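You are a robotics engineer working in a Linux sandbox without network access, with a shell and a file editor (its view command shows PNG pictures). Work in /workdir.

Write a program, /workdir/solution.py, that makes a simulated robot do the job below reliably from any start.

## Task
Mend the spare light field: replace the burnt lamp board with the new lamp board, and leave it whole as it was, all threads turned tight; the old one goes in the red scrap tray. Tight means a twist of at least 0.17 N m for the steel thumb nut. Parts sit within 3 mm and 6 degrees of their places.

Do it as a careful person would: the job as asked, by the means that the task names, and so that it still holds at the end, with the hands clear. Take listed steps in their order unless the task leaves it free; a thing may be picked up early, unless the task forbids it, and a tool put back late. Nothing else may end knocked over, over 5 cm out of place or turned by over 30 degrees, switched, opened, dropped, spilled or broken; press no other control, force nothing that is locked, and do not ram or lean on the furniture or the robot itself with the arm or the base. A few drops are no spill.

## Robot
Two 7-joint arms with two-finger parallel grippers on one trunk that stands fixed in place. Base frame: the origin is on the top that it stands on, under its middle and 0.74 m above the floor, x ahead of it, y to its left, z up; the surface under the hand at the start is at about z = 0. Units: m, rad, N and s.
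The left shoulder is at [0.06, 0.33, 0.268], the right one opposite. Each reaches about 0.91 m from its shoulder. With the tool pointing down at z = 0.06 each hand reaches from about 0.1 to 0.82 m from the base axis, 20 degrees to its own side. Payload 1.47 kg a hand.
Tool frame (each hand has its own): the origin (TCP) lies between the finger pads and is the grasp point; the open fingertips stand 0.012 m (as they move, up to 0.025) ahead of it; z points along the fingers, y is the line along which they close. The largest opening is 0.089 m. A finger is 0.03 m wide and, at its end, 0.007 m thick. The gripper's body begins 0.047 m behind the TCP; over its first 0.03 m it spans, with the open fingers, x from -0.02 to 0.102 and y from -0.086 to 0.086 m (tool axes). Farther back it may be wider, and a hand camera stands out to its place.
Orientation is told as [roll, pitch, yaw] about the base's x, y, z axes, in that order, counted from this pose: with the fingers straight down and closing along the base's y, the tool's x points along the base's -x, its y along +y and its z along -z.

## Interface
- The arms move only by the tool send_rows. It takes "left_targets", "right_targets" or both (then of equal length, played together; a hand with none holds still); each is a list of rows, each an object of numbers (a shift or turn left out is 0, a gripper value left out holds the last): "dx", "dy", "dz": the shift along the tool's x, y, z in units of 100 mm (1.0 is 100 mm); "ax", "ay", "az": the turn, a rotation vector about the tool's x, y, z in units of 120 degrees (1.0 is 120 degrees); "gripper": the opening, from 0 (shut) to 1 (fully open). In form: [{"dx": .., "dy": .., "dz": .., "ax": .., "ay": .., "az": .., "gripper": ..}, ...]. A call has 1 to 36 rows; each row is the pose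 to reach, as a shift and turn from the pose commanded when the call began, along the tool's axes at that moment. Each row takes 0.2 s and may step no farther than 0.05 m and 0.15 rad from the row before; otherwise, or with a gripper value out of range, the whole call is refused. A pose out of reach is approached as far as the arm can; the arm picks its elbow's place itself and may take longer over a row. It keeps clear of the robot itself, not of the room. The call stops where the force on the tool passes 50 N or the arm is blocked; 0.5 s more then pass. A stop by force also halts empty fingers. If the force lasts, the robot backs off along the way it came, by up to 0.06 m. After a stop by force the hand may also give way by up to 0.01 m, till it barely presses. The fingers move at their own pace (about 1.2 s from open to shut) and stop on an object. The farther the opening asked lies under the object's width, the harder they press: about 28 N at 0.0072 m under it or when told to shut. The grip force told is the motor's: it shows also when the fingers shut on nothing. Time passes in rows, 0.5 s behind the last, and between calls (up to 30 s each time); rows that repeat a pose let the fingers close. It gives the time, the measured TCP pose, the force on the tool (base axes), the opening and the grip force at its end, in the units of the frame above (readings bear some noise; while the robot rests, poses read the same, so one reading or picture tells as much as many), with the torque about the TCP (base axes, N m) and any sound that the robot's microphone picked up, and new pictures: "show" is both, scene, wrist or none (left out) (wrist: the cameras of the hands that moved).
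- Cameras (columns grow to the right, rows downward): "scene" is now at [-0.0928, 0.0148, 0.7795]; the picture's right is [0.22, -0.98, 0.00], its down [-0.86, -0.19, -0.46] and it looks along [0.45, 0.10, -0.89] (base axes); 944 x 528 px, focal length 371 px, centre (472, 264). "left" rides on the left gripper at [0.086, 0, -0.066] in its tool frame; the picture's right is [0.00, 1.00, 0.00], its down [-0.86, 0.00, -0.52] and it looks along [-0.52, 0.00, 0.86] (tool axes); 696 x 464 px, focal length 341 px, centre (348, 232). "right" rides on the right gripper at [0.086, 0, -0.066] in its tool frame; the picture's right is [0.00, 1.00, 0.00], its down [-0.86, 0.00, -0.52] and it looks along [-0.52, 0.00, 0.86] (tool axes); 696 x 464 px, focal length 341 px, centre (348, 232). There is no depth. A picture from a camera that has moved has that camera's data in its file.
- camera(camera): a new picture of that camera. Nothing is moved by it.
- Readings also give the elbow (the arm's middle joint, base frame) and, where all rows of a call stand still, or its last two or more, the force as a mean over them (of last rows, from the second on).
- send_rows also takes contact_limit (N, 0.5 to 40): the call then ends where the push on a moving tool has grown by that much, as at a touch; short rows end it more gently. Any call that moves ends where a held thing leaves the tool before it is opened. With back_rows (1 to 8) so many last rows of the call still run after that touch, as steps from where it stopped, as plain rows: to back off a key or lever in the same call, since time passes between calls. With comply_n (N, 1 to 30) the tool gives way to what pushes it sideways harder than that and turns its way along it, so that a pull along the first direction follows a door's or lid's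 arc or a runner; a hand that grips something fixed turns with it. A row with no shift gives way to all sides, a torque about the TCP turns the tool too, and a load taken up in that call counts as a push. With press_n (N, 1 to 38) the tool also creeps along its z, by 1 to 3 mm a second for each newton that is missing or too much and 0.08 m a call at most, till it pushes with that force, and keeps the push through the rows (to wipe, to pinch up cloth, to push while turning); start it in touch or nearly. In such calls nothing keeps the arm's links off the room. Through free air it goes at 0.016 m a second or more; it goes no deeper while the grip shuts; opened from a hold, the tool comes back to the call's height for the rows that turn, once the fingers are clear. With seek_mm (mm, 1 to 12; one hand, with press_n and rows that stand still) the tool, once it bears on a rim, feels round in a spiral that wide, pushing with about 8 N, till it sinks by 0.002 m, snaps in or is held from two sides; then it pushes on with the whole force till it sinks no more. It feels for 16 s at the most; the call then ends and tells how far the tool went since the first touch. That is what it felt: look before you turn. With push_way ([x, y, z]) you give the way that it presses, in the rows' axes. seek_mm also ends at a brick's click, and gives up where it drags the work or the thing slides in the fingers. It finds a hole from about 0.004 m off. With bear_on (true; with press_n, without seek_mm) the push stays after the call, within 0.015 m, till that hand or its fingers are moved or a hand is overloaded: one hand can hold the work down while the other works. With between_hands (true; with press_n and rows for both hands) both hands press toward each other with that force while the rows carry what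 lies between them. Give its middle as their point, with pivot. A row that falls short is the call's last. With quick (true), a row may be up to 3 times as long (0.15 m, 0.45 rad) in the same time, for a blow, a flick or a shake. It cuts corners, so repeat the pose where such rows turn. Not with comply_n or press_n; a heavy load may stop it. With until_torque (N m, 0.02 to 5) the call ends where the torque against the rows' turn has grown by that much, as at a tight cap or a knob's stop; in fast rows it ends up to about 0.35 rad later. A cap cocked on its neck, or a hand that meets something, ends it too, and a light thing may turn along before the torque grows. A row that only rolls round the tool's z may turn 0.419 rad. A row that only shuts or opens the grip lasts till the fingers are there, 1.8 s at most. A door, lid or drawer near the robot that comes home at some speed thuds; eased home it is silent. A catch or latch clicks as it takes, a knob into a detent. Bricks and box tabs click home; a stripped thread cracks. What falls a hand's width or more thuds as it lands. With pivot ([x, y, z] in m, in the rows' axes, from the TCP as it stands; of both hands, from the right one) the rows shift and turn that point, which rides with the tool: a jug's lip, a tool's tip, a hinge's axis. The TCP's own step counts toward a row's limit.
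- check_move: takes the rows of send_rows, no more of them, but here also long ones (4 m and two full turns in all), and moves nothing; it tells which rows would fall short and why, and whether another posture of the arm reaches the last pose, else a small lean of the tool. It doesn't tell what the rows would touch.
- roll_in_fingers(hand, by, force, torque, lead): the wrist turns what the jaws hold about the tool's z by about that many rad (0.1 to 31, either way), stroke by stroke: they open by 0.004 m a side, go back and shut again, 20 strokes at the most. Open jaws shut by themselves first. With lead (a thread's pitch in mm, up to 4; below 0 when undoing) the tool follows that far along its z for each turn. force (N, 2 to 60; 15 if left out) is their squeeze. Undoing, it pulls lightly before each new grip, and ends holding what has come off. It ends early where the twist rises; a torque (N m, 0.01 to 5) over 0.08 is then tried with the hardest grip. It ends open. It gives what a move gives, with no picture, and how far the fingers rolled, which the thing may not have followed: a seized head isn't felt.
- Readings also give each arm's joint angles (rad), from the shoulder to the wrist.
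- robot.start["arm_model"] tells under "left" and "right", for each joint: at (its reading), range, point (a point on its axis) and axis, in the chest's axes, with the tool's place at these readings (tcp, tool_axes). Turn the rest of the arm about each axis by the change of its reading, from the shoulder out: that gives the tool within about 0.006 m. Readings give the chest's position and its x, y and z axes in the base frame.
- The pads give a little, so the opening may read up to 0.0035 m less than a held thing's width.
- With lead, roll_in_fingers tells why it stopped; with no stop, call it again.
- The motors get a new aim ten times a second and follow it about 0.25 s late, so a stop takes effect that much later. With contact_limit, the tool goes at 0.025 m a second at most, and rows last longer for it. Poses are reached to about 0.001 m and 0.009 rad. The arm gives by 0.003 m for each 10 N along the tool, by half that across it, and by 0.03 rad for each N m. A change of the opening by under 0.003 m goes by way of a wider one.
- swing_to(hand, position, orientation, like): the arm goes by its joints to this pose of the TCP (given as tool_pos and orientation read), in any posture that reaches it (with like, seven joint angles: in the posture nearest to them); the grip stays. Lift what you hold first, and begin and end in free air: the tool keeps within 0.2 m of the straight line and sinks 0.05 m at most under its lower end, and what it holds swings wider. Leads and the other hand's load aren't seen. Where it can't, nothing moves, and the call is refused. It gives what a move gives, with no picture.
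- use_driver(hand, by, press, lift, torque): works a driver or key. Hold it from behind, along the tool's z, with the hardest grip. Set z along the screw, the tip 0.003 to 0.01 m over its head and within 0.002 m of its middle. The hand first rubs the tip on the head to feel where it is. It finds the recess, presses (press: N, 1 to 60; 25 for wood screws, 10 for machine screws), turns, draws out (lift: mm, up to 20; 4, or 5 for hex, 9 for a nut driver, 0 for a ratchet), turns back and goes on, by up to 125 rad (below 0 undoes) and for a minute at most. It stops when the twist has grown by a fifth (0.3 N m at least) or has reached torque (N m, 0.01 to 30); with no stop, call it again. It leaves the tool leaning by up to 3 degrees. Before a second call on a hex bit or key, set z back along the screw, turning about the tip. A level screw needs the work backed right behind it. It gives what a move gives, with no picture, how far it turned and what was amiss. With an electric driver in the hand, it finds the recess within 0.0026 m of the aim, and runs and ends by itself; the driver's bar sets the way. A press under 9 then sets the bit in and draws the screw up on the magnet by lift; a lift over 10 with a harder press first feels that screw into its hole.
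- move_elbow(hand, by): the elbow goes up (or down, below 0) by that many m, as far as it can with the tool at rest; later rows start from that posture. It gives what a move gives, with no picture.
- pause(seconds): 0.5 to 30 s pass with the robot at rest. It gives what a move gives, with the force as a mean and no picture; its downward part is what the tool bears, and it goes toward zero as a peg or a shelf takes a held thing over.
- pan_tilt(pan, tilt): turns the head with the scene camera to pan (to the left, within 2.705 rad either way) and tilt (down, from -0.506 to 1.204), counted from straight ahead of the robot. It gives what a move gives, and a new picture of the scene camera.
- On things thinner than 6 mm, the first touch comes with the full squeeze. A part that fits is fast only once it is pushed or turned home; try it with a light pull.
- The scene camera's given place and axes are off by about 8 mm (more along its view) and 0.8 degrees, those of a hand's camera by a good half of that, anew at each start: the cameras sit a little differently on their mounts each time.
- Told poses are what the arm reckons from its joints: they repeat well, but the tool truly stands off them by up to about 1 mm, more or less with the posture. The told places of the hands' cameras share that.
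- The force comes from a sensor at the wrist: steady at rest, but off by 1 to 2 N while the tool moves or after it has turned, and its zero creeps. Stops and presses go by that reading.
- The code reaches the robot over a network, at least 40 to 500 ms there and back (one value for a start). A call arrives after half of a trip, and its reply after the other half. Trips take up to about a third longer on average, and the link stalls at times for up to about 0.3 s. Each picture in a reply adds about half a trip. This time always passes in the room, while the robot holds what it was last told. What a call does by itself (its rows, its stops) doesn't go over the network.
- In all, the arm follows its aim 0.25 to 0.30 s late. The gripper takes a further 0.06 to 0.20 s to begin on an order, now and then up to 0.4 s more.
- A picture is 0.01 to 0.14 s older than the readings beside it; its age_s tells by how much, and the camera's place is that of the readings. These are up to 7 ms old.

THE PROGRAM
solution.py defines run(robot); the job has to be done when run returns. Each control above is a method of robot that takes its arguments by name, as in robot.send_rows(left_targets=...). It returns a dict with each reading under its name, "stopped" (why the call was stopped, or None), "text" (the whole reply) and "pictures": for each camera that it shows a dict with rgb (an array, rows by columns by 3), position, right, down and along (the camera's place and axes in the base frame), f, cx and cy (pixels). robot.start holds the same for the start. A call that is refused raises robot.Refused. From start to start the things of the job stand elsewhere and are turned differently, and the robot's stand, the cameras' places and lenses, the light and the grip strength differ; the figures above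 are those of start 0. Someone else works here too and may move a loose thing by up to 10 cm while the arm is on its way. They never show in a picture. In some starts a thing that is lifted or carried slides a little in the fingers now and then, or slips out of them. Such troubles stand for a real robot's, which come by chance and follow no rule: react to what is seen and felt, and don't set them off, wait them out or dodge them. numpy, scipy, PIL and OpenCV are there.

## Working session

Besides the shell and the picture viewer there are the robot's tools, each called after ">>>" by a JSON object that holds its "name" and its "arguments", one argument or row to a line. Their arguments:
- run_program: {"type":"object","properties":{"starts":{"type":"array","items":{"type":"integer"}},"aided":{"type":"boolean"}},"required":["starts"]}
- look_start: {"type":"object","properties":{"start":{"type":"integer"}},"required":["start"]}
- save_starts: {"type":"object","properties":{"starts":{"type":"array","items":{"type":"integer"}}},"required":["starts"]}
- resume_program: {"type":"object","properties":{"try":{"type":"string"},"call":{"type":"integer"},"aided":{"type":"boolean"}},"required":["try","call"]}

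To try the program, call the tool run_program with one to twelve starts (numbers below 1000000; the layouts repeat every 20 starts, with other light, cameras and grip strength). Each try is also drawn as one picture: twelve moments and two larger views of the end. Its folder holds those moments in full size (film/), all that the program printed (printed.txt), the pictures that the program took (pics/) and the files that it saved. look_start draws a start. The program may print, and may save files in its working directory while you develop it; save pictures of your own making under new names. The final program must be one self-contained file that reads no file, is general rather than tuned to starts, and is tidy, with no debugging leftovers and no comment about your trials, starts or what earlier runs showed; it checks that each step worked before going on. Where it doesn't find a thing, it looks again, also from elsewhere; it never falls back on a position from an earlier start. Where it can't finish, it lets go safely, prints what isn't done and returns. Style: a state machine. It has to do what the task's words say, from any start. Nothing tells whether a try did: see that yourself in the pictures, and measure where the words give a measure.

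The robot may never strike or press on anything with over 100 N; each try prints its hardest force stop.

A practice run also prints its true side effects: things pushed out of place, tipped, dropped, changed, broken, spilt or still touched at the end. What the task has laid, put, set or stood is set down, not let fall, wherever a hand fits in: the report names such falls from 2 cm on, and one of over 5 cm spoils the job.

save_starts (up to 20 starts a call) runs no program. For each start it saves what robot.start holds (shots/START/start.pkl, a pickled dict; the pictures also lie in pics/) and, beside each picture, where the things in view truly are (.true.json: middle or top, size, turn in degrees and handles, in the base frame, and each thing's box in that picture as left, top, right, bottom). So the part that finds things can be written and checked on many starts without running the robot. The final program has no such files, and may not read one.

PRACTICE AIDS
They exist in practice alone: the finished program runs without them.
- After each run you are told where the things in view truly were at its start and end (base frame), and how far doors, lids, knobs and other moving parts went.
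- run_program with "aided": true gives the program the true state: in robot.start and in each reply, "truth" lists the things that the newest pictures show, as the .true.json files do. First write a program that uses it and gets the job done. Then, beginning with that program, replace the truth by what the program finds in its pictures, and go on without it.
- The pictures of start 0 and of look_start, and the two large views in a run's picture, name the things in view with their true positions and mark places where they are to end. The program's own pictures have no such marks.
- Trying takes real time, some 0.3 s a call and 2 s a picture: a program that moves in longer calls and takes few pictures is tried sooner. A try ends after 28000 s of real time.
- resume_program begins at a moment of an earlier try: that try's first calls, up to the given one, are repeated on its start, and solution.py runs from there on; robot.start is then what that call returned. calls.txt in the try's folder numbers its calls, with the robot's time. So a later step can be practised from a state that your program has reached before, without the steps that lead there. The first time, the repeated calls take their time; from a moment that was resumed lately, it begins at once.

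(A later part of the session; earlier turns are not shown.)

```bash
cd /workdir && cat src/40_bench.py
```

```text
# ---------------------------------------------------------------- parts and ways to hold them

Grip = namedtuple("Grip", "tool width opening cost")        # tool is a pose in the part's frame
PITCHES = (-0.53, 1.05)     # how far the tool can lean close to the bench, toward its camera and away from it


def grips_at(point, depth, width, openings, yaws=(0,), roll=0.0, pitches=(0, -0.3, 0.3), cost=0.0):
    """Ways to hold a point of a part with the fingertips up to depth beyond it; lengths in mm."""
    return [Grip(tool_pose(np.array(point) * MM, yaw, roll, pitch)
                 @ pose((aside * MM, 0, (depth - back) * MM - finger_reach(width * MM)), flip),
                 width * MM, opening * MM,
                 cost + 0.5 * (pitch != 0) + 0.1 * back + 0.05 * abs(aside) + 0.05 * (openings[0] - opening))
            for yaw, pitch, opening, back, aside, flip
            in product(yaws, pitches, openings, (0, 2, 4, 6), (0, -4, 4, -7, 7, -10, 10), (0, math.pi))]


def pitch_for(in_hand, tilt):
    """The tool's pitch that comes nearest to giving a held nut this tilt, and by how much it misses."""
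    middle = np.mean(PITCHES)
    wanted = middle + wrap(tilt - math.atan2(-in_hand[0, 2], -in_hand[2, 2]) - middle)
    pitch = np.clip(wanted, *PITCHES)
    return pitch, abs(wanted - pitch)


def resting_tilt(in_hand):
    """How to set down a held nut: upright if the hand can lean that far, else on its side or upside down."""
    return min((0, math.pi / 2, -math.pi / 2, math.pi), key=lambda tilt: abs(tilt) + 5 * pitch_for(in_hand, tilt)[1])


def for_righting(grip):
    """A nut's grip with the cost added of how far from upright, and how high, it would have to let the nut go."""
    tilt = resting_tilt(inv(grip.tool))
    pitch, miss = pitch_for(inv(grip.tool), tilt)
    T = tool_pose((0, 0, 0), pitch=pitch)
    fall = max(0, NUT.lowest(T @ inv(grip.tool)) - apply(T, hand_points(grip.width))[:, 2].min())
    return grip._replace(cost=grip.cost + 4 * abs(tilt) + 8 * miss + 0.15 * fall / MM)


NUT_GRIPS = [for_righting(grip) for grip in
             grips_at((0, 0, 9), 6, 24, (36, 29), yaws=np.arange(6) * NUT_FLAT, pitches=(0, math.pi))
             + grips_at((0, 0, 9), 5, 24, (36, 29), pitches=np.arange(1, 24) * math.pi / 12)]
FRAME_GRIPS = [grip for x, y, _ in patch((34,), (48.45,), 0)
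               for grip in grips_at((x, y, 14.3), 5, 7, (20,), roll=-math.copysign(0.17, y))]
PANE_GRIPS = [grip for s in SIDES for grip in grips_at((0, 63 * s, 10), 5.5, 6, (19,))]
BOARD_GRIPS = grips_at((0, 0, 12), 6.5, 14, (28,)) + grips_at((0, 0, 12), 6.5, 22, (34,), (math.pi / 2,), cost=0.6)


@dataclass(eq=False)
class Part:
    """A thing on the bench."""
    name: str
    shape: Shape
    grips: list = None
    seat: np.ndarray = None         # its place in the housing's frame
    level: float = None             # the height at which it lies, if it is never lifted
    pose: np.ndarray = None         # None while it is not known
    last_seen: np.ndarray = None    # where its middle was when it went missing
    tumbled: bool = False           # whether it may lie another way up

    def lay(self, T):
        """Note where it lies. A nut has no heading, so it gets one that keeps its y axis level."""
        if self.shape is NUT:
            heading, tilt = math.atan2(T[1, 2], T[0, 2]), tilt_of(T)
            if math.sin(tilt) < 0.12:
                heading, tilt = WORK_YAW, math.pi * round(tilt / math.pi)
            self.pose = pose(NUT.middle(T), heading, pitch=tilt) @ pose(-UP * NUT.height / 2)
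        else:
            T = T if self.level is None else at_height(levelled(T), self.level)
            self.pose = facing(levelled(T) if tilt_of(T) < 0.015 else T, pose(yaw=WORK_YAW))

    def lose(self, T):
        """Note that it went missing from T."""
        self.last_seen, self.pose, self.tumbled = self.shape.middle(T), None, True

    def is_at(self, T, aside, above):
        """Whether no corner is farther than that from where it would be at T."""
        P = self.pose @ pose(yaw=yaw_of(inv(self.pose) @ T)) if self.shape is NUT else facing(self.pose, T)
        errors = apply(P, self.shape.corners) - apply(T, self.shape.corners)
        return norm(errors[:, :2], axis=1).max() < aside and np.abs(errors[:, 2]).max() < above


# ---------------------------------------------------------------- finding and handling parts

SEEN = 0.36             # agreement from which a part counts as seen
HEADROOM = 0.015        # between the hand or its load and what they pass over
PADS = pose((0, 0, 0.019))                                      # where the fingers hold a part, in the tool frame
IN_HAND = np.array([0.003, 0.0005, 0.005, 0.04, 0.1, 0.012])    # how it may shift and turn there
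OVERTURNED = pose((0, 0, 0.018), roll=math.pi)                  # a nut the other way up, its head in the same place


def along_sight(shape, T, view, gripped):
    """A small held part's pose, moved a little along the line of sight to where the pads took it.

    One picture tells the direction of a small thing far better than its distance.
    """
    sight, across = shape.middle(T) - view.camera[:3, 3], view.tool[:3, 0]
    off = (shape.middle(gripped) - shape.middle(T)) @ across
    return shifted(T, sight * off / (sight @ across)) if shape.half[0] < 0.05 and abs(off) < 2.2 * MM else T


def clear_places(part, kit, taken):
    """Where on the kit board to lay a part, best first: near to where it is, with room for the fingers around it.

    Where room is scarce, a large part may lie crosswise or stand out over the board's edge.
    """
    boxes = [apply(inv(kit) @ T, shape.corners)[:, :2] for shape, T in taken]
    margin, wanted = (0.02, 0.03) if part.shape is NUT else (0.0, 0.02)
    places = []
    for yaw, half in ((0.0, part.shape.half), (math.pi / 2, part.shape.half[::-1])):
        within = KIT.half - half - margin
        spots = area((0, 0), within + half * (0.55, 0.2))
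        room = np.min([(np.maximum(corners.min(axis=0) - spots, spots - corners.max(axis=0)) - half).max(axis=1)
                       for corners in boxes], axis=0)
        way = norm(spots - apply(inv(kit), part.pose[:3, 3])[:2], axis=1)
        cost = way - 30 * np.minimum(room, wanted) + 8 * np.maximum(np.abs(spots) - within, 0).sum(axis=1) + 0.3 * yaw
        places.append(np.c_[cost, spots, np.full(len(spots), yaw)][room > 4 * MM])
    places = np.vstack(places)
    return (kit @ pose((u, v, KIT_TOP), yaw) for _, u, v, yaw in places[np.argsort(places[:, 0])[:2000]])


class Bench:
    """What is known about the things on the bench, and the skills that act on them."""

    def __init__(self, hand):
        self.hand = hand
        self.kit = Part("kit board", KIT, level=0.0)
        self.leaflet = Part("leaflet", LEAFLET, level=0.0)
        self.tray = Part("scrap tray", TRAY, level=KIT_TOP)
        self.housing = Part("housing", HOUSING, level=KIT_TOP)
        self.burnt = Part("burnt lamp board", BURNT_BOARD, BOARD_GRIPS, pose((0, 0, 0.008)))
        self.new = Part("new lamp board", NEW_BOARD, BOARD_GRIPS, pose((0, 0, 0.008)))
        self.pane = Part("pane", PANE, PANE_GRIPS, pose((0, 0, 0.032)))
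        self.frame = Part("frame", FRAME, FRAME_GRIPS, pose((0, 0, 0.035)))
        self.nuts = [Part("thumb nut", NUT, NUT_GRIPS, pose((0.068 * s, 0, 0.041))) for s in SIDES]
        self.parts = [self.kit, self.tray, self.housing, self.burnt, self.new, self.pane, self.frame, *self.nuts,
                      self.leaflet]
        self.sightings = deque(maxlen=2)        # the parts found last, with the views that showed them
        self.load = self.in_hand = self.as_gripped = None
        self.opening = FULL_OPENING
        self.failed_grips = []

    def bodies(self, *but):
        return [(part.shape, part.pose) for part in self.parts
                if part.pose is not None and part not in (self.load, *but)]

    def seat(self, part):
        return self.housing.pose @ part.seat

    def seated(self, part, above=1.8 * MM):
        return part.seat is not None and part.pose is not None and part.is_at(self.seat(part), 2.7 * MM, above)

    def on_field(self, part):
        """Whether the part is in its place on the light field, though a nut need not be screwed down."""
        return self.seated(part, above=0.009)

    def lies_free(self, part):
        """Whether the part lies right way up on the kit board or the table, and touches no other."""
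        return (tilt_of(part.pose) < 0.25 and part.pose[2, 3] < KIT_TOP + 2.5 * MM
                and clearance(part.shape, part.pose, self.bodies(part, self.kit)) > MM)

    # -- moving about

    def has_room(self, T, opening, *but):
        """Whether the hand at T touches nothing."""
        points = apply(T, hand_points(opening))
        return points[:, 2].min() > 0.3 * MM and all(
            shape.distance(points, P).min() > (6 if shape is LEAFLET else 0.3) * MM for shape, P in self.bodies(*but))

    def safe_height(self, poses, opening):
        """The height of the TCP at which the hand and its load pass over everything, in all these poses."""
        points = hand_points(opening)
        if self.load:
            points = np.vstack([points, apply(self.in_hand, self.load.shape.surface)])
        relief = Relief(self.bodies(), margin=0.012)
        swept = np.vstack([apply(at_height(P, 0), points) for P in poses])
        return HEADROOM + (relief.under(swept) - swept[:, 2]).max()

    def withdraw(self):
        """Bring the empty hand high over the kit board, and the arm into its upright posture."""
        hand, home = self.hand, tool_pose(self.kit.pose[:3, 3] + UP * 0.27, WORK_YAW)
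        hand.move(at_height(hand.aim, max(hand.aim[2, 3], 0.15)))
        hand.move(home)
        hand.straighten(home)

    def travel(self, T, opening=None):
        """Take the hand and its load to T, over the top of what lies on the way."""
        hand = self.hand
        if hand.is_contorted() and not self.load:
            self.withdraw()
        height = self.safe_height([hand.tool] + hand.way(T, 0.01, 0.08), max(hand.width, opening or 0))
        if hand.tool[2, 3] < height - 4 * MM:
            hand.move(at_height(hand.aim, height))
        if T[2, 3] < height - 4 * MM:
            hand.move(at_height(T, height), opening)
            hand.move(T, contact_limit=8.0)
        else:
            hand.move(T, opening)

    # -- looking

    def view_from(self, point, distance, yaw, pitch):
        T = self.hand.sighting(point, distance, yaw, pitch)
        self.travel(at_height(T, max(T[2, 3], self.safe_height([T], FULL_OPENING))), FULL_OPENING)
        return self.hand.look()

    def recent_views(self, part):
        return dict(self.sightings).get(part, [])

    def views_of(self, point, distance, pitches=(0.34, -0.12)):
        return [self.view_from(point, distance, WORK_YAW, pitch) for pitch in pitches]

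    def overview(self, yaw=0.0):
        """Views from high above that take in the kit board and the table around it."""
        places = (0.18, 0.04, -0.08) if yaw == 0 else (0.22, 0.0, -0.18)
        return [self.view_from(apply(self.kit.pose, (u, 0, 0)), 0.38, yaw, 0.34) for u in places]

    def outlooks(self, part):
        """Views in which to look for a missing part, with the places to search in them."""
        if part.last_seen is not None:
            yield self.views_of(part.last_seen * (1, 1, 0), 0.28), area(part.last_seen, (0.12, 0.12))
        for yaw in (0.0, WORK_YAW):
            yield self.overview(yaw), self.surroundings()

    def surroundings(self):
        return area(apply(self.kit.pose, (0, 0.045, 0)), (0.22, 0.4))

    def confirm(self, part, guess):
        """Look closely at a guessed pose from several sides; if the part is there, note its exact pose."""
        shape, others = part.shape, self.bodies(part)
        middle, distance = shape.middle(guess), 0.15 + 0.55 * shape.half[0]
        spread = (0.004, 0.004, 0.003, 0.06, 0.06, 0.06) if part.level is None else (0.004, 0.004, 1e-4, MM, MM, 0.05)
        part.pose = guess
        views, fits = self.views_of(middle, distance), []
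        if shape is NUT and part.tumbled:
            views += self.views_of(middle, distance, pitches=(-0.4, 0.85))
            fits = [found for roll in shape.rolls
                    for found in search(shape, views, area(middle, (0.008, 0.008)), others, roll)[:1]]
            fits += [refine(shape, T @ OVERTURNED, views, spread, others) for T, _ in fits]
        for T, score in best_first(fits + [refine(shape, guess, views, spread, others)]):
            if score > SEEN and rests(shape, T, others, 3 * MM):
                part.lay(T)
                part.tumbled = tilt_of(T) > 0.25
                self.sightings.append((part, views))
                return True
        part.pose = None
        return False

    def spot(self, part, views, places):
        """Search the views for a part, on its seat too, and confirm the likeliest poses; tells whether one held."""
        shape, bodies = part.shape, self.bodies(part)
        found = []
        if part.seat is not None:
            found = [refine(shape, raised(self.seat(part), 3 * MM), views, (MM, MM, 0.004, 0.05, 0.05, 0.02), bodies)]
        groups = nut_haunts(views, places, bodies) if shape is NUT else [places]
        views = [view.without(bodies) for view in views]
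        for group, roll in product(groups, shape.rolls):
            found += search(shape, views, group, bodies, roll, part.level)
        guesses = []
        for T, score in best_first(found):
            if score > 0.6 * SEEN and all(norm(shape.middle(T) - shape.middle(P)) > 0.012 for P in guesses):
                guesses.append(T)
        return any(self.confirm(part, guess) for guess in guesses[:3])

    def locate(self, part):
        """Find a part: where it was left, else near there, else anywhere on and around the kit board."""
        before = part.pose
        if before is not None:
            if self.confirm(part, before):
                return
            part.lose(before)
        if not any(self.spot(part, *outlook) for outlook in self.outlooks(part)):
            self.locate_field()
            raise Mishap(f"the {part.name} is nowhere to be seen")

    def review(self):
        """Find the loose parts again, since someone may have moved them."""
        for part in self.parts:
            if part.grips and not self.on_field(part):
                self.locate(part)

    def locate_field(self):
        """Find the light field by its topmost layer and its studs; all that is mounted on it goes along."""
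        mounted = [part for part in self.parts if self.on_field(part)]
        top = next((cover for cover in (self.frame, self.pane) if cover in mounted), self.housing)
        before = top.pose
        in_place = self.confirm(top, before)
        if not in_place:
            top.pose = before
            T, score = search(top.shape, self.overview(), area(before[:2, 3], (0.12, 0.12)), level=before[2, 3])[0]
            if score > SEEN:
                top.lay(T)
            elif top is not self.housing:
                top.lose(before)
                raise Mishap(f"the {top.name} has left the light field")
        self.housing.lay(top.pose)
        for part in mounted:
            if part is not top:
                part.lay(at_height(self.seat(part), part.pose[2, 3]))
        if not in_place:
            raise Mishap("the light field is no longer where it was")
        if top is not self.housing and not all(nut in mounted for nut in self.nuts):
            T = fit(HOUSING, self.housing.pose, self.recent_views(top), (MM / 2, MM / 2, 1e-5, 1e-4, 1e-4, 0.005),
                    self.bodies(self.housing), spans=(4, 2, 2))
            if self.housing.is_at(T, 1.8 * MM, MM):
                self.housing.lay(T)

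    def look_in_hand(self):
        """Measure how the load sits in the fingers; it may have slid and turned in the plane of the pads."""
        view, shape = self.hand.look(), self.load.shape
        slid = to_vector(inv(PADS) @ self.in_hand @ inv(self.as_gripped) @ PADS) * (1, 0, 1, 0, 1, 0)
        guess = PADS @ from_vector(slid) @ inv(PADS) @ self.as_gripped
        for spread in (IN_HAND, IN_HAND * (1.5, 2, 1.5, 4, 4, 2)):
            T, score = refine(shape, view.tool @ guess, [view], spread, self.bodies(), inv(guess) @ PADS)
            if score > 1.3 * SEEN:
                break
        if score < 0.8 * SEEN:
            raise Mishap(f"the {self.load.name} cannot be made out in the hand")
        self.load.pose = along_sight(shape, T, view, view.tool @ self.as_gripped)
        self.in_hand = inv(view.tool) @ self.load.pose

    # -- picking and placing

    def choose_grip(self, part):
        """The handiest grip for which the hand has room and which the arm reaches."""
        def awkwardness(grip):
            T = part.pose @ grip.tool
            lean, yaw = lean_and_yaw(T)
            failures = sum(gap(T, P) < 0.02 and np.allclose(T, P, atol=0.2) for P in self.failed_grips)
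            reach = 0.1 * abs(wrap(yaw - WORK_YAW)) - 2 * T[0, 3] + 0.1 * T[1, 3]
            return grip.cost + 2 * lean @ lean + reach + 0.3 * failures ** 3

        for grip in sorted((grip for grip in part.grips if (part.pose @ grip.tool)[2, 2] < -0.45), key=awkwardness):
            T = part.pose @ grip.tool
            if self.has_room(T, grip.opening) and self.has_room(T, grip.width, part) and self.hand.reaches(T):
                return grip
        raise Mishap(f"there is no way to grip the {part.name}")

    def reach_for(self, part, grip):
        """Put the open fingers around a located part, with a last look on the way."""
        hand, others = self.hand, self.bodies(part)
        self.opening = grip.opening
        self.travel(part.pose @ grip.tool @ pose(-UP * 0.028), grip.opening)
        view = hand.look()
        T = fit(part.shape, part.pose, self.recent_views(part) + [view], (MM, MM, MM, 0.02, 0.02, 0.02), others)
        if agreement(part.shape, T, [view], others) < 0.7 * SEEN:
            raise Mishap(f"the {part.name} is no longer where it was")
        part.lay(T)
        goal = facing(part.pose, T) @ grip.tool
        hand.settle(goal @ pose(-UP * 0.016))
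        hand.feel(goal, 3 * MM, 4.0)
        if not hand.is_at(goal, 2.5 * MM, 0.05):
            raise Mishap(f"the fingers did not get around the {part.name}")

    def take_up(self, part, by):
        """Lift the gripped part gently until it is free."""
        self.load = part
        self.in_hand = self.as_gripped = inv(self.hand.tool) @ part.pose
        top = raised(self.hand.aim, by)
        if all(self.hand.feel(top, limit=limit) for limit in (4.0, 4.0, 6.0)):
            self.let_go()
            raise Mishap(f"the {part.name} does not come free")
        self.look_in_hand()

    def pick(self, part):
        """Take a located part into the hand."""
        grip = self.choose_grip(part)
        self.failed_grips.append(part.pose @ grip.tool)
        self.reach_for(part, grip)
        self.hand.close(grip.width)
        self.failed_grips.clear()
        self.take_up(part, 0.028)

    def tool_for(self, goal):
        """The handiest tool pose that puts the load at the goal, or at its like."""
        if self.load.shape is NUT:
            T = tool_pose((0, 0, 0), WORK_YAW, pitch=pitch_for(self.in_hand, math.atan2(goal[1, 2], goal[2, 2]))[0])
            return shifted(T, NUT.middle(goal) - NUT.middle(T @ self.in_hand))
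        return min((goal @ pose(yaw=yaw) @ inv(self.in_hand) for yaw in (0, math.pi)),
                   key=lambda T: abs(wrap(lean_and_yaw(T)[1] - WORK_YAW)))

    def lower(self, goal, entry=0.0):
        """Lower the load to the goal from the height at which it enters its place; gives how far short it stays."""
        hand, shape = self.hand, self.load.shape
        self.travel(self.tool_for(raised(goal, entry + HEADROOM)))
        self.look_in_hand()
        if entry:
            hand.settle(self.tool_for(raised(goal, entry + 3 * MM)))
        end = self.tool_for(raised(goal, -2 * MM))
        if hand.feel(end) and hand.tool[2, 3] > end[2, 3] + 4.5 * MM:
            hand.feel(end, limit=6.0)
        self.look_in_hand()
        return shape.highest(self.load.pose) - shape.highest(goal)

    def let_go(self):
        """Open the fingers and draw them back."""
        part, self.load = self.load, None
        self.hand.open(self.opening)
        if part:
            part.lay(self.hand.tool @ self.in_hand)
        self.hand.move(self.hand.aim @ pose(-UP * 0.025))

    def set_down_at(self, place):
        """The pose in which the hand can set its load down at a place on the kit board."""
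        if self.load.shape is not NUT:
            return place
        T = self.tool_for(pose(place[:3, 3], WORK_YAW, pitch=resting_tilt(self.in_hand)))
        lowest = min(NUT.lowest(T @ self.in_hand), apply(T, hand_points(NUT_WIDTH))[:, 2].min())
        return raised(T @ self.in_hand, KIT_TOP - lowest)

    def free_spot(self, blocked=()):
        """A pose for the load that is clear, and leaves room for the hand and for the covers still to come off."""
        part = self.load
        taken = self.bodies(self.kit) + [(part.shape, T) for T in blocked]
        for cover in (self.frame, self.pane):
            if part.shape is NUT and self.on_field(cover):
                taken.append((cover.shape, next(clear_places(cover, self.kit.pose, taken), cover.pose)))
        for spot in map(self.set_down_at, clear_places(part, self.kit.pose, taken)):
            T = self.tool_for(spot)
            if self.has_room(T, self.opening + 2 * MM, self.kit) and self.hand.reaches(T):
                return spot
        raise Mishap(f"there is no free spot for the {part.name}")

    def put_aside(self):
        """Set the load down on a free spot of the kit board, or on another one if something is in the way there."""
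        blocked = []
        while True:
            spot = self.free_spot(blocked)
            if self.lower(spot) < 2.7 * MM or len(blocked) == 2:
                break
            blocked.append(spot)
            self.hand.move(raised(self.hand.aim, 0.035))
        self.let_go()

    def lay_free(self, part):
        """See to it that a located part lies right way up and by itself. A nut is righted a quarter turn at a time."""
        for _ in range(4):
            if not self.lies_free(part):
                self.pick(part)
                self.put_aside()
                self.locate(part)
        if not self.lies_free(part):
            raise Mishap(f"the {part.name} does not lie flat")
```

```bash
cd /workdir && cat src/20_vision.py
```

```text
def finger_reach(opening):
    """How far the fingertips stand ahead of the TCP; the fingers swing on links."""
    return math.sqrt(0.055 ** 2 - (opening / 2 - 0.009) ** 2) - 0.030


def finger_solids(opening):
    """The fingers and their links in the tool frame."""
    y, tip = opening / 2 / MM, finger_reach(opening) / MM
    solids = []
    for s in SIDES:
        solids += [box(15, 3.5, tip - 20, tip, y=s * (y + 3.5)),
                   box(16, 6, tip - 62, tip - 20, y=s * (y + 6)),
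                   Solid(rectangle(19, 9, tip - 46, y=s * (y + 14)) + rectangle(19, 22, tip - 75, y=s * (y + 24)))]
    return solids


# ---------------------------------------------------------------- pictures

KIT_BLUE = 0.06         # (blue - red) / (red + green + blue) of the kit board in white light


def camera_pose(picture):
    T = np.eye(4)
    T[:3] = np.column_stack([picture[key] for key in ("right", "down", "along", "position")])
    return T


class View:
    """One picture with its camera's pose. A hand camera sits at lens in the frame of the tool."""

    def __init__(self, picture, tool=None, lens=None, opening=None, kit_blue=KIT_BLUE):
        self.image = cv2.GaussianBlur(picture["rgb"].astype(np.float32), (0, 0), 0.7)
        self.f, self.centre = picture["f"], np.array([picture["cx"], picture["cy"]]) - 0.5
        self.told = self.camera = camera_pose(picture) if tool is None else tool @ lens
        self.tool, self.opening, self.kit_blue = tool, opening, kit_blue
        self.clear = np.ones(self.image.shape[:2], bool)

    def mounted(self, mount, margin=4):
        """Correct the camera's pose by how it sits on its mount, and mask the fingers."""
        self.camera = self.told @ mount
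        mask = np.zeros(self.image.shape[:2], np.uint8)
        for solid in finger_solids(self.opening):
            pixels = self.project(apply(self.tool, solid.corners))
            cv2.fillConvexPoly(mask, cv2.convexHull(pixels.round().astype(np.int32)), 1)
        self.clear = cv2.dilate(mask, np.ones((2 * margin + 1,) * 2, np.uint8)) == 0
        return self

    def without(self, bodies):
        """A copy in which the outlines of these (shape, pose) pairs are masked as well."""
        mask = np.zeros(self.clear.shape, np.uint8)
        for shape, T in bodies:
            shown = self.sees(apply(T, shape.points), bodies)
            ends = shape.points[shown, None] + 2 * MM * shape.tangents[shown, None] * [[-1], [1]]
            cv2.polylines(mask, list(self.project(apply(T, ends)).round().astype(np.int32)), False, 1, 4)
        other = copy.copy(self)
        other.clear = self.clear & (mask == 0)
        return other

    def project(self, points, camera=None):
        camera = self.camera if camera is None else camera
        local = (points - camera[:3, 3]) @ camera[:3, :3]
        return local[..., :2] / np.maximum(local[..., 2:], 0.01) * self.f + self.centre

    def cells(self, pixels):
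        """Rows and columns of pixels, and whether each is in the picture and not behind a finger."""
        height, width = self.clear.shape
        columns, rows = np.rint(pixels[..., 0]).astype(int), np.rint(pixels[..., 1]).astype(int)
        inside = (columns > 2) & (columns < width - 3) & (rows > 2) & (rows < height - 3)
        rows, columns = rows * inside, columns * inside
        return rows, columns, inside & self.clear[rows, columns]

    def sees(self, points, bodies):
        """Which points show, given the (shape, pose) pairs that may hide them."""
        shown = self.cells(self.project(points))[2]
        for shape, T in bodies:
            shown &= ~shape.hides(apply(inv(T), points), apply(inv(T), self.camera[:3, 3]))
        return shown

    @cached_property
    def blueness(self):
        return (self.image[..., 2] - self.image[..., 0]) / (self.image.sum(axis=2) + 1)

    @cached_property
    def colour_masks(self):
        """One mask for each of COLOURS."""
        red, green, _ = self.image.transpose(2, 0, 1)
        light = self.image.mean(axis=2)
        light = light / np.median(light[self.clear])
        cool = self.blueness - self.kit_blue + KIT_BLUE
        warm = cool < -0.085
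        masks = {"wood": warm & (green > 0.56 * red) & (light > 0.25), "red": warm & (green < 0.56 * red),
                 "yellow": warm & (green > 0.7 * red), "blue": cool > 0.035, "dark": light < 0.75,
                 "white": (np.abs(cool) < 0.03) & (light > 0.7)}
        return np.array([masks[colour] for colour in COLOURS])

    @cached_property
    def edge_distances(self):
        """For each of eight directions, every pixel's distance to the nearest edge that runs that way."""
        level = cv2.GaussianBlur(np.log(self.image + 35), (0, 0), 0.6) * 1000
        dx, dy = cv2.Sobel(level, cv2.CV_32F, 1, 0), cv2.Sobel(level, cv2.CV_32F, 0, 1)
        channel = (dx * dx + dy * dy).argmax(axis=2)[..., None]
        dx, dy = (np.take_along_axis(d, channel, axis=2)[..., 0] for d in (dx, dy))
        edges = (cv2.Canny(dx.astype(np.int16), dy.astype(np.int16), 130, 240, L2gradient=True) > 0) & self.clear
        course = np.arctan2(dx, -dy)
        return np.array([cv2.distanceTransform(
            np.uint8(~(edges & (np.abs(wrap(course - k * math.pi / 8, math.pi)) < 0.4))), cv2.DIST_L2, 3)
            for k in range(8)]).clip(0, 1000).astype(np.float16)

    @cached_property
    def faintest(self):
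        """The least contrast that counts as an edge, given the picture's grain."""
        grain = norm(np.diff(self.image, axis=1), axis=2) / (norm(self.image[:, 1:], axis=2) + 60)
        return max(0.017, 3.5 * np.median(grain))

    def oddness(self, points):
        """How much the picture at each point differs from everything a nut's width away from it."""
        level = cv2.GaussianBlur(np.log(self.image + 35), (0, 0), 2.0)
        level = 3 * level - 2 * level.mean(axis=2, keepdims=True)
        rings = np.array(circle(0.006, 0, corners=6) + circle(0.027, 0)) @ self.camera[:3, :3].T
        rows, columns, clear = self.cells(self.project(points + rings[:, None]))
        inner, outer = np.split(level[rows, columns], [6])
        contrast = np.min([norm(inner - around, axis=2) for around in outer], axis=0)
        return np.where(clear[:6], np.minimum(contrast, 0.15), 0.03).mean(axis=0)

    def edges_near(self, pixels, normals, span):
        """Offset along each normal to the likeliest edge within span pixels; NaN where there is none."""
        steps = np.arange(-span - 1, span + 1.01, 0.5)
        line = pixels[:, None] + steps[None, :, None] * normals[:, None]
        left, middle, right = (cv2.remap(self.image, np.float32(line + side * normals[:, None, ::-1] * [1, -1]), None,
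                                         cv2.INTER_CUBIC, borderMode=cv2.BORDER_REPLICATE) for side in (-1, 0, 1))
        profile = (left + middle + right) / 3
        slope = norm(profile[:, 2:] - profile[:, :-2], axis=2)
        before, here, after = slope[:, :-2], slope[:, 1:-1], slope[:, 2:]
        offsets = steps[2:-2] + 0.25 * (before - after) / np.minimum(before - 2 * here + after, -1e-6)
        contrast = here / (norm(profile[:, 2:-2], axis=2) + 60)
        aligned = norm(right - left, axis=2)[:, 2:-2] < here
        peak = (here >= before) & (here > after) & (contrast > self.faintest) & aligned
        merit = peak * np.sqrt(np.minimum(contrast, 0.1)) * np.exp(-(steps[2:-2] / span) ** 2)
        best = merit.argmax(axis=1)
        return np.where(peak.any(axis=1), offsets[np.arange(len(best)), best], np.nan)


def match_edges(view, shape, T, others, span):
    """Pair the shape's visible edge points with edges in the picture.

    Gives those points, their pixels, the normals there and the offsets of the edges found.
    """
    points, tangents = shape.edges(apply(inv(T), view.camera[:3, 3]))
    shown = view.sees(apply(T, points), [(shape, T)] + list(others))
    points, tangents = points[shown], tangents[shown]
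    pixels = view.project(apply(T, points))
    if not len(points):
        return points, pixels, pixels, np.zeros(0)
    along = view.project(apply(T, points + 0.1 * MM * tangents)) - pixels
    along /= norm(along, axis=1, keepdims=True) + 1e-12
    normals = along[:, ::-1] * [1, -1]
    return points, pixels, normals, view.edges_near(pixels, normals, span)


def uncrowded(pixels, normals):
    """Which edge points to keep: of edges that run so close that they blur, only the one listed first."""
    between = pixels[None] - pixels[:, None]
    across = np.abs((between * normals[:, None]).sum(axis=2))
    beside = (across > 0.4) & (across < 3) & (norm(between, axis=2) < 9) & (np.abs(normals @ normals.T) > 0.985)
    return ~np.tril(beside).any(axis=1)


def robust_solve(errors, x, spread, scale):
    """Parameters x that make the pixel errors small, outliers aside; spread is their prior about zero."""
    for _ in range(3):
        e = errors(x)
        J = np.column_stack([(errors(x + step) - e) / 1e-6 for step in np.eye(len(x)) * 1e-6])
        weight = np.maximum(1 - (e / scale) ** 2, 0) ** 2
        x = x - np.linalg.solve(J.T * weight @ J + np.diag(spread ** -2.0), J.T @ (weight * e) + x / spread ** 2)
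    return x


def edge_targets(view, shape, T, others, span):
    """Points of the shape, and the lines in the picture on which they should lie."""
    points, pixels, normals, offsets = match_edges(view, shape, T, others, span)
    keep = np.isfinite(offsets)
    if span < 3:
        keep &= uncrowded(pixels, normals)
    return points[keep], normals[keep], ((pixels * normals).sum(axis=1) + offsets)[keep]


def fit(shape, T, views, spread, others=(), pivot=ORIGIN, spans=(5, 3, 2, 2)):
    """Settle a pose on the edges in the views.

    spread tells how far it may be off along and about the axes of the pivot, a pose in the part's own frame.
    """
    before, after = T @ pivot, inv(pivot)
    x = np.zeros(6)
    for span in spans:
        targets = [edge_targets(view, shape, before @ from_vector(x) @ after, others, span) for view in views]

        def errors(v):
            moved = before @ from_vector(v) @ after
            return np.concatenate([(view.project(apply(moved, points)) * normals).sum(axis=1) - lines
                                   for view, (points, normals, lines) in zip(views, targets)])

        x = robust_solve(errors, x, np.asarray(spread, float), 1.2 * span if span > 2 else 1.5)
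    return before @ from_vector(x) @ after


def fit_mount(shape, T, views, mount, others, spans=(7, 5, 3, 2, 2, 2)):
    """Refine how the camera sits on its mount together with the pose of a part that lies flat."""
    spread = np.array([0.01, 0.01, 1e-5, 1e-3, 1e-3, 0.1] + [0.006] * 3 + [0.012] * 3)
    x = np.r_[np.zeros(6), to_vector(mount)]
    for span in spans:
        targets = [edge_targets(view.mounted(from_vector(x[6:])), shape, T @ from_vector(x[:6]), others, span)
                   for view in views]

        def errors(v):
            moved, seat = T @ from_vector(v[:6]), from_vector(v[6:])
            return np.concatenate([(view.project(apply(moved, points), view.told @ seat) * normals).sum(axis=1) - lines
                                   for view, (points, normals, lines) in zip(views, targets)])

        x = robust_solve(errors, x, spread, 1.2 * span if span > 2 else 1.5)
    return T @ from_vector(x[:6]), from_vector(x[6:])


def agreement(shape, T, views, others=()):
    """From 0 to 1, how well the edges and colours in the views bear out that the part lies at T.

    Edges must be found in both directions of a picture, so that a long straight line passes for nothing.
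    """
    found, expected, colours = 0, 0, []
    for view in views:
        _, pixels, normals, offsets = match_edges(view, shape, T, others, 2)
        keep = uncrowded(pixels, normals)
        normals, hits = normals[keep], np.exp(-(np.nan_to_num(offsets[keep], nan=9) / 1.2) ** 2)
        shares = np.linalg.eigvals(np.linalg.solve(normals.T @ normals + 0.2 * np.eye(2), normals.T * hits @ normals))
        found, expected = found + len(hits) * np.abs(shares).min(), expected + len(hits)
        spots = apply(T, shape.spots)
        rows, columns, _ = view.cells(view.project(spots))
        colours.append(view.colour_masks[shape.colours, rows, columns][view.sees(spots, [(shape, T)] + list(others))])
    colours = np.concatenate(colours)
    return found / max(expected, 0.25 * len(shape.points)) * (0.5 + 0.5 * (colours.sum() + 1) / (len(colours) + 1))


# ---------------------------------------------------------------- searching for a part

FLAT = (0.01, 0.01, 0.0004, 0.002, 0.002, 0.2)      # freedom of a part that lies on a known level
FREE = (0.01, 0.01, 0.01, 0.2, 0.2, 0.2)
RANDOM = np.random.default_rng(0)


def likeness(shape, poses, views, slack=None):
    """A quick score for many poses at once: by colours and, given a slack in m, also by edges."""
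    total = 0
    for view in views:
        local = (inv(view.camera) @ poses).astype(np.float32)
        turn, at = local[:, :3, :3].transpose(0, 2, 1), local[:, None, :3, 3]
        bearing = ((turn @ -local[:, :3, 3:])[..., 0] @ BEARINGS.T.astype(np.float32)).argmax(axis=1)

        def pixels_of(points):
            seen = points.astype(np.float32) @ turn + at
            return seen[..., :2] / np.maximum(seen[..., 2:], 0.01) * view.f + view.centre.astype(np.float32)

        def share(values, clear, shown):
            return ((np.where(clear, values, 0.4) * shown).sum(axis=1) + 0.4) / (shown.sum(axis=1) + 1)

        rows, columns, clear = view.cells(pixels_of(shape.spots))
        total = total + 0.4 * share(view.colour_masks[shape.colours, rows, columns], clear, shape.spots_shown[bearing])
        if slack:
            pixels = pixels_of(shape.points[shape.few])
            along = pixels_of(shape.points[shape.few] + MM * shape.tangents[shape.few]) - pixels
            course = np.rint(np.arctan2(along[..., 1], along[..., 0]) * 8 / math.pi).astype(int) % 8
            rows, columns, clear = view.cells(pixels)
            miss = view.edge_distances[course, rows, columns] / (1 + slack * view.f / np.maximum(at[..., 2], 0.05))
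            total = total + share(np.maximum(1 - miss, 0), clear, shape.points_shown[bearing])
    return total / len(views)


def likeliest(shape, poses, views, count, slack=None):
    """The best of the poses, in order."""
    scores = np.concatenate([likeness(shape, poses[i:i + 1500], views, slack) for i in range(0, len(poses), 1500)])
    return poses[np.argsort(-scores, kind="stable")[:count]]


def distinct(poses, cell):
    """The first pose in each cell of position and heading."""
    heading = np.arctan2(poses[:, 1, 0], poses[:, 0, 0]) % math.pi
    keys = np.c_[poses[:, :2, 3] / cell, heading / 0.5, poses[:, 2, 2] + 0.5]
    return poses[np.sort(np.unique(np.floor(keys), axis=0, return_index=True)[1])]


def jitters(spread, count, pivot):
    """Random small changes of pose about the pivot; the first is no change."""
    steps = RANDOM.normal(size=(count, 6)) * spread
    steps[0] = 0
    poses = np.tile(np.eye(4), (count, 1, 1))
    poses[:, :3, :3], poses[:, :3, 3] = Rotation.from_rotvec(steps[:, 3:]).as_matrix(), steps[:, :3]
    return pivot @ poses @ inv(pivot)


def climb(shape, poses, views, spread, pivot=ORIGIN):
    """Improve each pose by ever smaller random steps, dropping the poorer ones on the way."""
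    for scale in (1, 0.8, 0.6, 0.45, 0.35, 0.25, 0.18, 0.12):
        count = max(30, 1500 // len(poses))
        trials = poses[:, None] @ jitters(np.array(spread) * scale, count, pivot)
        scores = likeness(shape, trials.reshape(-1, 4, 4), views, MM + 2 * spread[0] * scale).reshape(-1, count)
        poses = trials[np.arange(len(poses)), scores.argmax(axis=1)][np.argsort(-scores.max(axis=1))]
        poses = poses[:max(8, int(0.7 * len(poses)))]
    return poses


def best_first(fits):
    return sorted(fits, key=lambda found: -found[1])


def ranked_fits(shape, poses, views, spread, others, pivot=ORIGIN):
    """Fit each pose; gives (pose, agreement) pairs, the best first."""
    fitted = [fit(shape, from_vector(to_vector(T)), views, spread, others, pivot) for T in poses]
    return best_first((T, agreement(shape, T, views, others)) for T in fitted)


def refine(shape, T, views, spread, others=(), pivot=ORIGIN):
    """The pose within about the spread of T that agrees best with the views, and its agreement."""
    poses = likeliest(shape, T @ jitters(spread, 4000, pivot), views, 24, spread[0])
    poses = climb(shape, poses, views, np.array(spread) / 3, pivot)
    return max(ranked_fits(shape, [T, *poses[:3]], views, spread, others, pivot),
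               key=lambda found: found[1] - 0.005 * norm(to_vector(inv(T @ pivot) @ found[0] @ pivot) / spread) ** 2)


def calibrate(shape, T, views, others):
    """From views around a part that lies flat near T: its pose, and how the camera sits on its mount."""
    mount = ORIGIN
    for _ in range(2):
        seen = [refine(shape, T, [view.mounted(mount)], (0.005,) * 3 + (0.015, 0.015, 0.03))[0] for view in views]
        slopes = np.vstack([np.c_[np.eye(3)[:, :2], -view.camera[:3, :3]] for view in views])
        x = np.linalg.lstsq(slopes, np.concatenate([S[:3, 3] - T[:3, 3] for S in seen]), rcond=None)[0]
        T, mount = fit_mount(shape, shifted(T, (x[0], x[1], 0)), views, mount @ pose(x[2:]), others)
    return T, mount


class Relief:
    """Height of the table and the given bodies, widened by a margin, on a grid around the robot."""
    CELL, HALF = 0.002, 450

    def __init__(self, bodies, margin=0.0):
        self.grid = np.zeros((2 * self.HALF,) * 2, np.float32)
        for shape, T in bodies:
            for solid in shape.solids:
                index = self.index(apply(T, solid.corners))
                columns, rows = np.mgrid[tuple(map(slice, index.min(axis=0), index.max(axis=0) + 1))].reshape(2, -1)
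                sky = np.c_[(np.c_[columns, rows] - self.HALF) * self.CELL, np.ones(len(rows))]
                enter, leave = solid.crossing(apply(inv(T), sky), -T[2:3, :3], shrink=-0.1 * MM)
                self.grid[rows, columns] = np.maximum(self.grid[rows, columns], np.where(enter < leave, 1 - enter, 0))
        self.grid = cv2.dilate(self.grid, np.ones((1 + 2 * round(margin / self.CELL),) * 2, np.uint8))

    def index(self, points):
        return (np.rint(points[..., :2] / self.CELL) + self.HALF).clip(0, 2 * self.HALF - 1).astype(np.int32)

    def under(self, points):
        index = self.index(points)
        return self.grid[index[..., 1], index[..., 0]]


def area(centre, half):
    """Places 4 mm apart within centre +- half."""
    return np.array(list(product(*(np.arange(c - h, c + h, 0.004) for c, h in zip(centre, half)))))


def nut_haunts(views, places, bodies):
    """Groups of the places where a nut may lie: the most conspicuous open spots, and those on or beside a part."""
    crowded = Relief(bodies, margin=0.016).under(places) > KIT_TOP + MM
    middles = np.c_[places, Relief(bodies).under(places) + 0.01]
    oddness = np.mean([view.oddness(middles) for view in views], axis=0) * ~crowded
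    groups = [places[crowded]] if crowded.any() else []
    for _ in range(3):
        distance = norm(places - places[oddness.argmax()], axis=1)
        groups.append(places[distance < 0.01])
        oddness[distance < 0.025] = 0
    return groups


def strewn(shape, places, roll, relief, count):
    """Random poses at the places that rest on the relief, rolled about x; half of them lean."""
    lean = RANDOM.normal(size=(count, 3)) * [0.35, 0.35, 0] * (RANDOM.random((count, 1)) < 0.5) * (relief is not None)
    angles = np.c_[np.full(count, roll), RANDOM.uniform(-math.pi, math.pi, count)]
    poses = np.tile(np.eye(4, dtype=np.float32), (count, 1, 1))
    poses[:, :3, :3] = Rotation.from_rotvec(lean).as_matrix() @ Rotation.from_euler("xz", angles).as_matrix()
    poses[:, :2, 3] = RANDOM.choice(places, count) + RANDOM.uniform(-2 * MM, 2 * MM, (count, 2))
    poses[:, :2, 3] -= poses[:, :2, 2] * shape.height / 2
    if relief is not None:
        feet = np.vstack([shape.points[shape.few[:24]], shape.corners[shape.corners[:, 2] == 0][::2]])
        feet = feet.astype(np.float32) @ poses[:, :3, :3].transpose(0, 2, 1) + poses[:, None, :3, 3]
        poses[:, 2, 3] = (relief.under(feet) - feet[..., 2]).max(axis=1)
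    return poses


def clearance(shape, T, bodies):
    """The least distance between a part and the bodies."""
    return min([np.inf] + [min(other.distance(apply(T, shape.surface), P).min(),
                               shape.distance(apply(P, other.surface), T).min()) for other, P in bodies])


def rests(shape, T, bodies, slack):
    """Whether a part can lie so: touching the table or a body, sunk into neither, and not where its like is."""
    points = apply(T, shape.surface)
    sunk = min([shape.lowest(T)] + [other.distance(points, P).min() for other, P in bodies]) < -slack
    afloat = min(shape.lowest(T), clearance(shape, T, bodies)) > slack
    likes = [other.middle(P) for other, P in bodies if np.allclose(other.half, shape.half)]
    return not sunk and not afloat and all(norm(like - shape.middle(T)) > 0.012 for like in likes)


def search(shape, views, places, bodies=(), roll=0.0, level=None):
    """Look for a part at the places, flat at a given level or else resting on the bodies.

    Gives (pose, agreement) pairs, the best first.
    """
    count = int(np.clip(32 * len(places), 5e5 * shape.half[1], 160000 if len(shape.spots) else 60000))
    relief = Relief(bodies) if level is None else None
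    poses = np.vstack([strewn(shape, places, roll, relief, 5000) for _ in range(0, count, 5000)])
    step, turn = 0.001 + 0.07 * min(shape.half[0], 0.05), min(0.25, 0.005 / shape.half[0])
    spread = (step, step, step, turn, turn, turn)
    if level is not None:
        poses[:, 2, 3], spread = level, (step, step, 0, 0, 0, turn)
    if len(shape.spots):
        poses = likeliest(shape, poses, views, 16000)
    poses = likeliest(shape, poses, views, 4000, 2.5 * step)
    poses = distinct(climb(shape, distinct(poses, 3 * step)[:160], views, spread), step).astype(float)
    if level is not None:
        return ranked_fits(shape, poses[:4], views, FLAT, bodies)
    fits = ranked_fits(shape, poses[:8], views, FREE, bodies)
    return [(T, score) for T, score in fits if rests(shape, T, bodies, 5 * MM)]
```

```bash
cd /workdir && cat dev/twist.py dev/build.py dev/l.sh dev/sum.py; cat dev/spy.py; ls runs | tail -30; grep -h -i "twist" runs/024_start*/printed.txt | head -40
```

```text
G['maxbad'] = 6
def _pt(self, nut):
    log('STATE pull_tight')
    hand = self.hand
    self.grip_nut(nut, -2 * NUT_FLAT)
    rest = hand.twist
    hand.close(NUT_WIDTH)
    def yaw():
        c = [t for t in G['truth'] if 'nut' in t['name'] and 'centre' in t]
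        return min(c, key=lambda t: norm(NUT.middle(nut.pose) - t['centre']))['yaw']
    out = []; extra = 0
    for _ in range(36):
        hand.send([(hand.aim @ pose(yaw=0.05), None)], show='wrist'); a = hand.twist - rest; y = yaw()
        hand.send([(hand.aim, None)] * 3); b = hand.twist - rest
        out.append('%d/%d@%d' % (round(a * 100), round(b * 100), y))
        if extra or a >= 0.28: extra += 1
        if extra > 12: break
    log('TW', ' '.join(out))
    self.bench.let_go()
Job.pull_tight = _pt
"""build.py [final] | [dev] [resume=runs/X/sNNNN.pkl] [extra files]"""
import sys, glob, pickle, re
s = ''.join(open(f).read() for f in sorted(glob.glob('/workdir/src/*.py')))
if 'final' not in sys.argv:
    r = [a[7:] for a in sys.argv if a.startswith('resume=')]
    s += '\nRESUME = %r\n' % (dict(pickle.load(open(r[0], 'rb')), n=int(r[0][-8:-4])) if r else None) + open('/workdir/dev/spy.py').read()
    s += ''.join(open(a).read() for a in sys.argv[1:] if a.endswith('.py'))
open('/workdir/solution.py', 'w').write(s)
compile(s, 'solution.py', 'exec')
#!/bin/bash
# l.sh run from to [all]
awk -v a=$2 -v b=$3 '{n=substr($2,2)+0; if(n>=a && n<=b) print}' /workdir/runs/$1/log.txt | if [ -z "$4" ]; then grep -v -E '^ *[0-9.]+ #[0-9]+       [.rs]'; else cat; fi | sed -E 's/ +/ /g; s/ el \[[^]]*\]//' | cut -c1-220
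"""sum.py runprefix : short summary of each run"""
import sys,glob,re,numpy as np
for d in sorted(glob.glob('/workdir/runs/%s_*'%sys.argv[1]),key=lambda s:int(s.split('start')[1].split('_')[0])):
    L=open(d+'/log.txt').read().splitlines(); st=''; out=[]; el=[]; tz=[]; q=[]; F=0; z0=None
    for l in L:
        if 'STATE' in l:
            st=l.split('STATE')[1].strip()
            if st.startswith('mount'): out.append('|'+st.split()[1][:3])
            if st.startswith('pull_tight'): tz.append(0)
        if '      . ' in l:
            el.append(eval(re.search(r' el (\[[^]]*\])',l)[1])); F=max(F,np.linalg.norm(eval(re.search(r' F (\[[^]]*\])',l)[1])))
            if st.startswith('pull_tight'): tz[-1]=max(tz[-1],float(re.search(r'Tz (\S+)',l)[1]))
        if 'reached' in l and 'cost' in l: z0=None
        if 'in hand [' in l:
            z=np.array(re.search(r'in hand \[([^]]*)\]',l)[1].split(),float)
            if z0 is not None and np.linalg.norm(z-z0)>2.5: out.append('slid%s%s'%(l.split()[1],(z-z0).round().astype(int)))
            z0=z
        if 'lowered' in l and (st.startswith('mount') or float(l.split('lowered')[1].split()[0])>2.2): out.append('%.0f'%float(l.split('lowered')[1].split()[0]))
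        if '  seen' in l: q.append((float(l.split(' q')[-1]),l.split()[3]+l.split()[1]))
        if 'PRINT' in l and 'Done:' not in l: out.append('<%s %s>'%(l.split()[1],l.split(':',1)[-1].strip().replace('the part slipped out of the fingers','slip').replace('the ','')[:50]))
        if 'NOT CONF' in l: out.append('NC'+l.split()[1])
        if 'INJECT' in l: out.append('INJ-'+l.split()[4][:3])
        if 'Done:' in l: out.append('DONE')
    print(d.split('/')[-1],L[-1].split()[0],'el %.2f'%np.min(el,0)[2],'F%.0f'%F,'tz',tz,'q',sorted(q)[:1],' '.join(out))


# ======================= dev only
import pickle, time, builtins, traceback
np.set_printoptions(suppress=True, precision=2, linewidth=200)
_f = open('log.txt', 'w')
G = dict(t=0, n=0, truth=[], pic=0, job=None)
def log(*a): builtins.print('%6.1f #%d' % (G['t'], G['n']), *a, file=_f, flush=True)
def print(*a):
    builtins.print(*a); log('PRINT', *a)
    if 'Could not' in str(a[0]):
        G['bad'] = G.get('bad', 0) + 1
        if G['bad'] >= G.get('maxbad', 99): raise SystemError
TN = {'kit board': 'kit', 'scrap tray': 'red scrap', 'housing': 'housing', 'burnt lamp board': 'burnt', 'new lamp board': 'new', 'pane': 'pane', 'frame': 'field frame', 'thumb nut': 'nut'}
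SN = {LEAFLET: 'leaflet', KIT: 'kit', TRAY: 'red scrap', HOUSING: 'housing', BURNT_BOARD: 'burnt', NEW_BOARD: 'new', PANE: 'pane', FRAME: 'field frame', NUT: 'nut'}
def err(shape, T):
    if T is None: return 'none'
    m = shape.middle(T); s = '%s %s y%.1f t%.1f' % (SN[shape], (m * 1000).round(1), math.degrees(yaw_of(T)), math.degrees(tilt_of(T)))
    c = [t for t in G['truth'] if SN[shape] in t['name'] and 'centre' in t]
    if c:
        t = min(c, key=lambda t: norm(m - t['centre']))
        s += ' ERR %s y%s t%s' % (((m - t['centre']) * 1000).round(1), t['yaw'], t['tilt'])
    return s
class Spy:
    def __init__(s, r): s.r = r; s.start = r.start; s.Refused = r.Refused
    def __getattr__(s, name):
        def call(**k):
            if name == 'send_rows' and 'inject' in G: G['inject'](s.r, k)
            G['n'] += 1
            rep = getattr(s.r, name)(**k)
            G['t'] = rep.get('time_s', G['t'])
            if rep.get('truth'): G['truth'] = rep['truth']
            if 'left' in (rep.get('pictures') or {}):
                h, b = G['job'].hand, G['job'].bench; p = dict(rep['pictures']['left']); p['rgb'] = cv2.imencode('.png', p['rgb'])[1]; o = rep['left_orientation']
                pickle.dump(dict(pic=p, T=tool_pose(rep['left_tool_pos'], o[2], o[0], o[1]), lens=h.lens, w=rep['left_grip_width'], mount=h.mount, kb=h.kit_blue, truth=rep.get('truth'), parts=[q.pose for q in b.parts], load=b.parts.index(b.load) if b.load else None, in_hand=b.in_hand), open('v%04d.pkl' % G['n'], 'wb'))
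            if name == 'check_move':
                if 'short' in rep['text']: log('   check', rep['text'][:200])
            elif 'left_tool_pos' in rep:
                log('      .', name[:4], len(k.get('left_targets', [])), {a: b for a, b in k.items() if np.isscalar(b)} or '', 'p', (np.array(rep['left_tool_pos']) * 1000).round(1), 'o', rep['left_orientation'], 'F', rep['left_contact_force'], 'Tz', rep['left_torque'][2], 'w', rep['left_grip_width'], 'q', np.round(rep['left_joint angles'], 1), 'el', rep['left_elbow'],
                    ('STOP ' + rep['stopped'][:90]) if rep['stopped'] else '', [a + ' ' + str(rep[a])[:60] for a in rep if 'reach' in a or 'sound' in a or 'hardest' in a or 'heard' in a] or '')
            return rep
        return call
def after(owner, name, fn, before=None):
    old = owner[name] if isinstance(owner, dict) else getattr(owner, name)
    def new(*a, **k):
        if before: before(*a, **k)
        r = old(*a, **k)
        if fn: fn(r, *a, **k)
        return r
    if isinstance(owner, dict): owner[name] = new
    else: setattr(owner, name, new)
after(globals(), 'refine', lambda r, shape, T, views, *a, **k: len(a) > 1 and log('      r%d' % len(views), err(shape, r[0]), 'q%.2f' % r[1]))
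after(globals(), 'search', lambda r, shape, *a, **k: r and r[0][1] > 0.2 and log('      s', err(shape, r[0][0]), 'q%.2f' % r[0][1]))
after(globals(), 'calibrate', lambda r, shape, T, views, o: log('   calib', err(shape, r[0]), to_vector(r[1]) * 1000, np.array([agreement(shape, r[0], [v.mounted(r[1])]) for v in views])))
after(Bench, 'confirm', lambda r, b, p, g: log('  seen', err(p.shape, p.pose), 'q%.2f' % agreement(p.shape, p.pose, b.recent_views(p), b.bodies(p))) if r else log('  NOT CONFIRMED', err(p.shape, g)))
after(Bench, 'locate_field', lambda r, b: log('  field', err(HOUSING, b.housing.pose)))
after(Bench, 'reach_for', lambda r, b, p, g: log('  reached', err(p.shape, p.pose), 'cost %.2f' % g.cost, to_vector(g.tool)[:3] * 1000))
after(Bench, 'look_in_hand', lambda r, b: log('  in hand', b.in_hand[:3, 3] * 1000, np.degrees(tool_angles(inv(b.in_hand))), err(b.load.shape, b.load.pose)))
after(Bench, 'lower', lambda r, b, g, *a: log('  lowered %.1f' % (r * 1000), 'goal', g[:3, 3] * 1000, 'off', (b.load.pose[:3, 3] - g[:3, 3]) * 1000, 'tilt %.1f' % math.degrees(tilt_of(b.load.pose))))
for n in ('survey', 'undo', 'take_off', 'scrap', 'mount', 'fasten', 'check', 'recover', 'pull_tight'):
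    after(Job, n, None, (lambda n: lambda j, *a, **k: log('STATE', n, getattr(a[0], 'name', '') if a else ''))(n))
def snapshot(job):
    h, b = job.hand, job.bench
    pickle.dump(dict(mount=h.mount.tolist(), kb=float(h.kit_blue), lens=h.lens.tolist(), parts=[None if p.pose is None else p.pose.tolist() for p in b.parts], pending=[s.name for s in job.pending]), open('s%04d.pkl' % G['n'], 'wb'))
def run(robot):
    spy = Spy(robot)
    if RESUME: spy.start = dict(robot.pause(seconds=0.5), pictures=robot.camera(camera='left')['pictures'])
    job = G['job'] = Job(spy)
    if RESUME:
        G['n'] = RESUME['n'] + 2
        job.hand.mount, job.hand.kit_blue = np.array(RESUME['mount']), RESUME['kb']
        for p, T in zip(job.bench.parts, RESUME['parts']): p.pose = None if T is None else np.array(T)
        job.pending = {State[n] for n in RESUME['pending']}
    for s in State: after(job.actions, s, None, lambda: snapshot(job))
    if 'setup' in G: G['setup'](job, robot)
    t = time.process_time()
    try: job.run()
    except SystemError: print('dev stop')
    except Exception: print(traceback.format_exc()[-900:])
    import resource; log('END cpu', time.process_time() - t, 'rss', resource.getrusage(0).ru_maxrss // 1024)
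016_start21
016_start22
016_start23
016_start24
016_start25
016_start26
016_start27
017_start25
017_start28
017_start29
017_start30
017_start31
017_start32
017_start33
023_start105
023_start112
023_start116
023_start129
023_start32
023_start57
023_start92
023_start95
024_start120
024_start129
024_start56
024_start66
024_start82
024_start85
024_start87
024_start89
```

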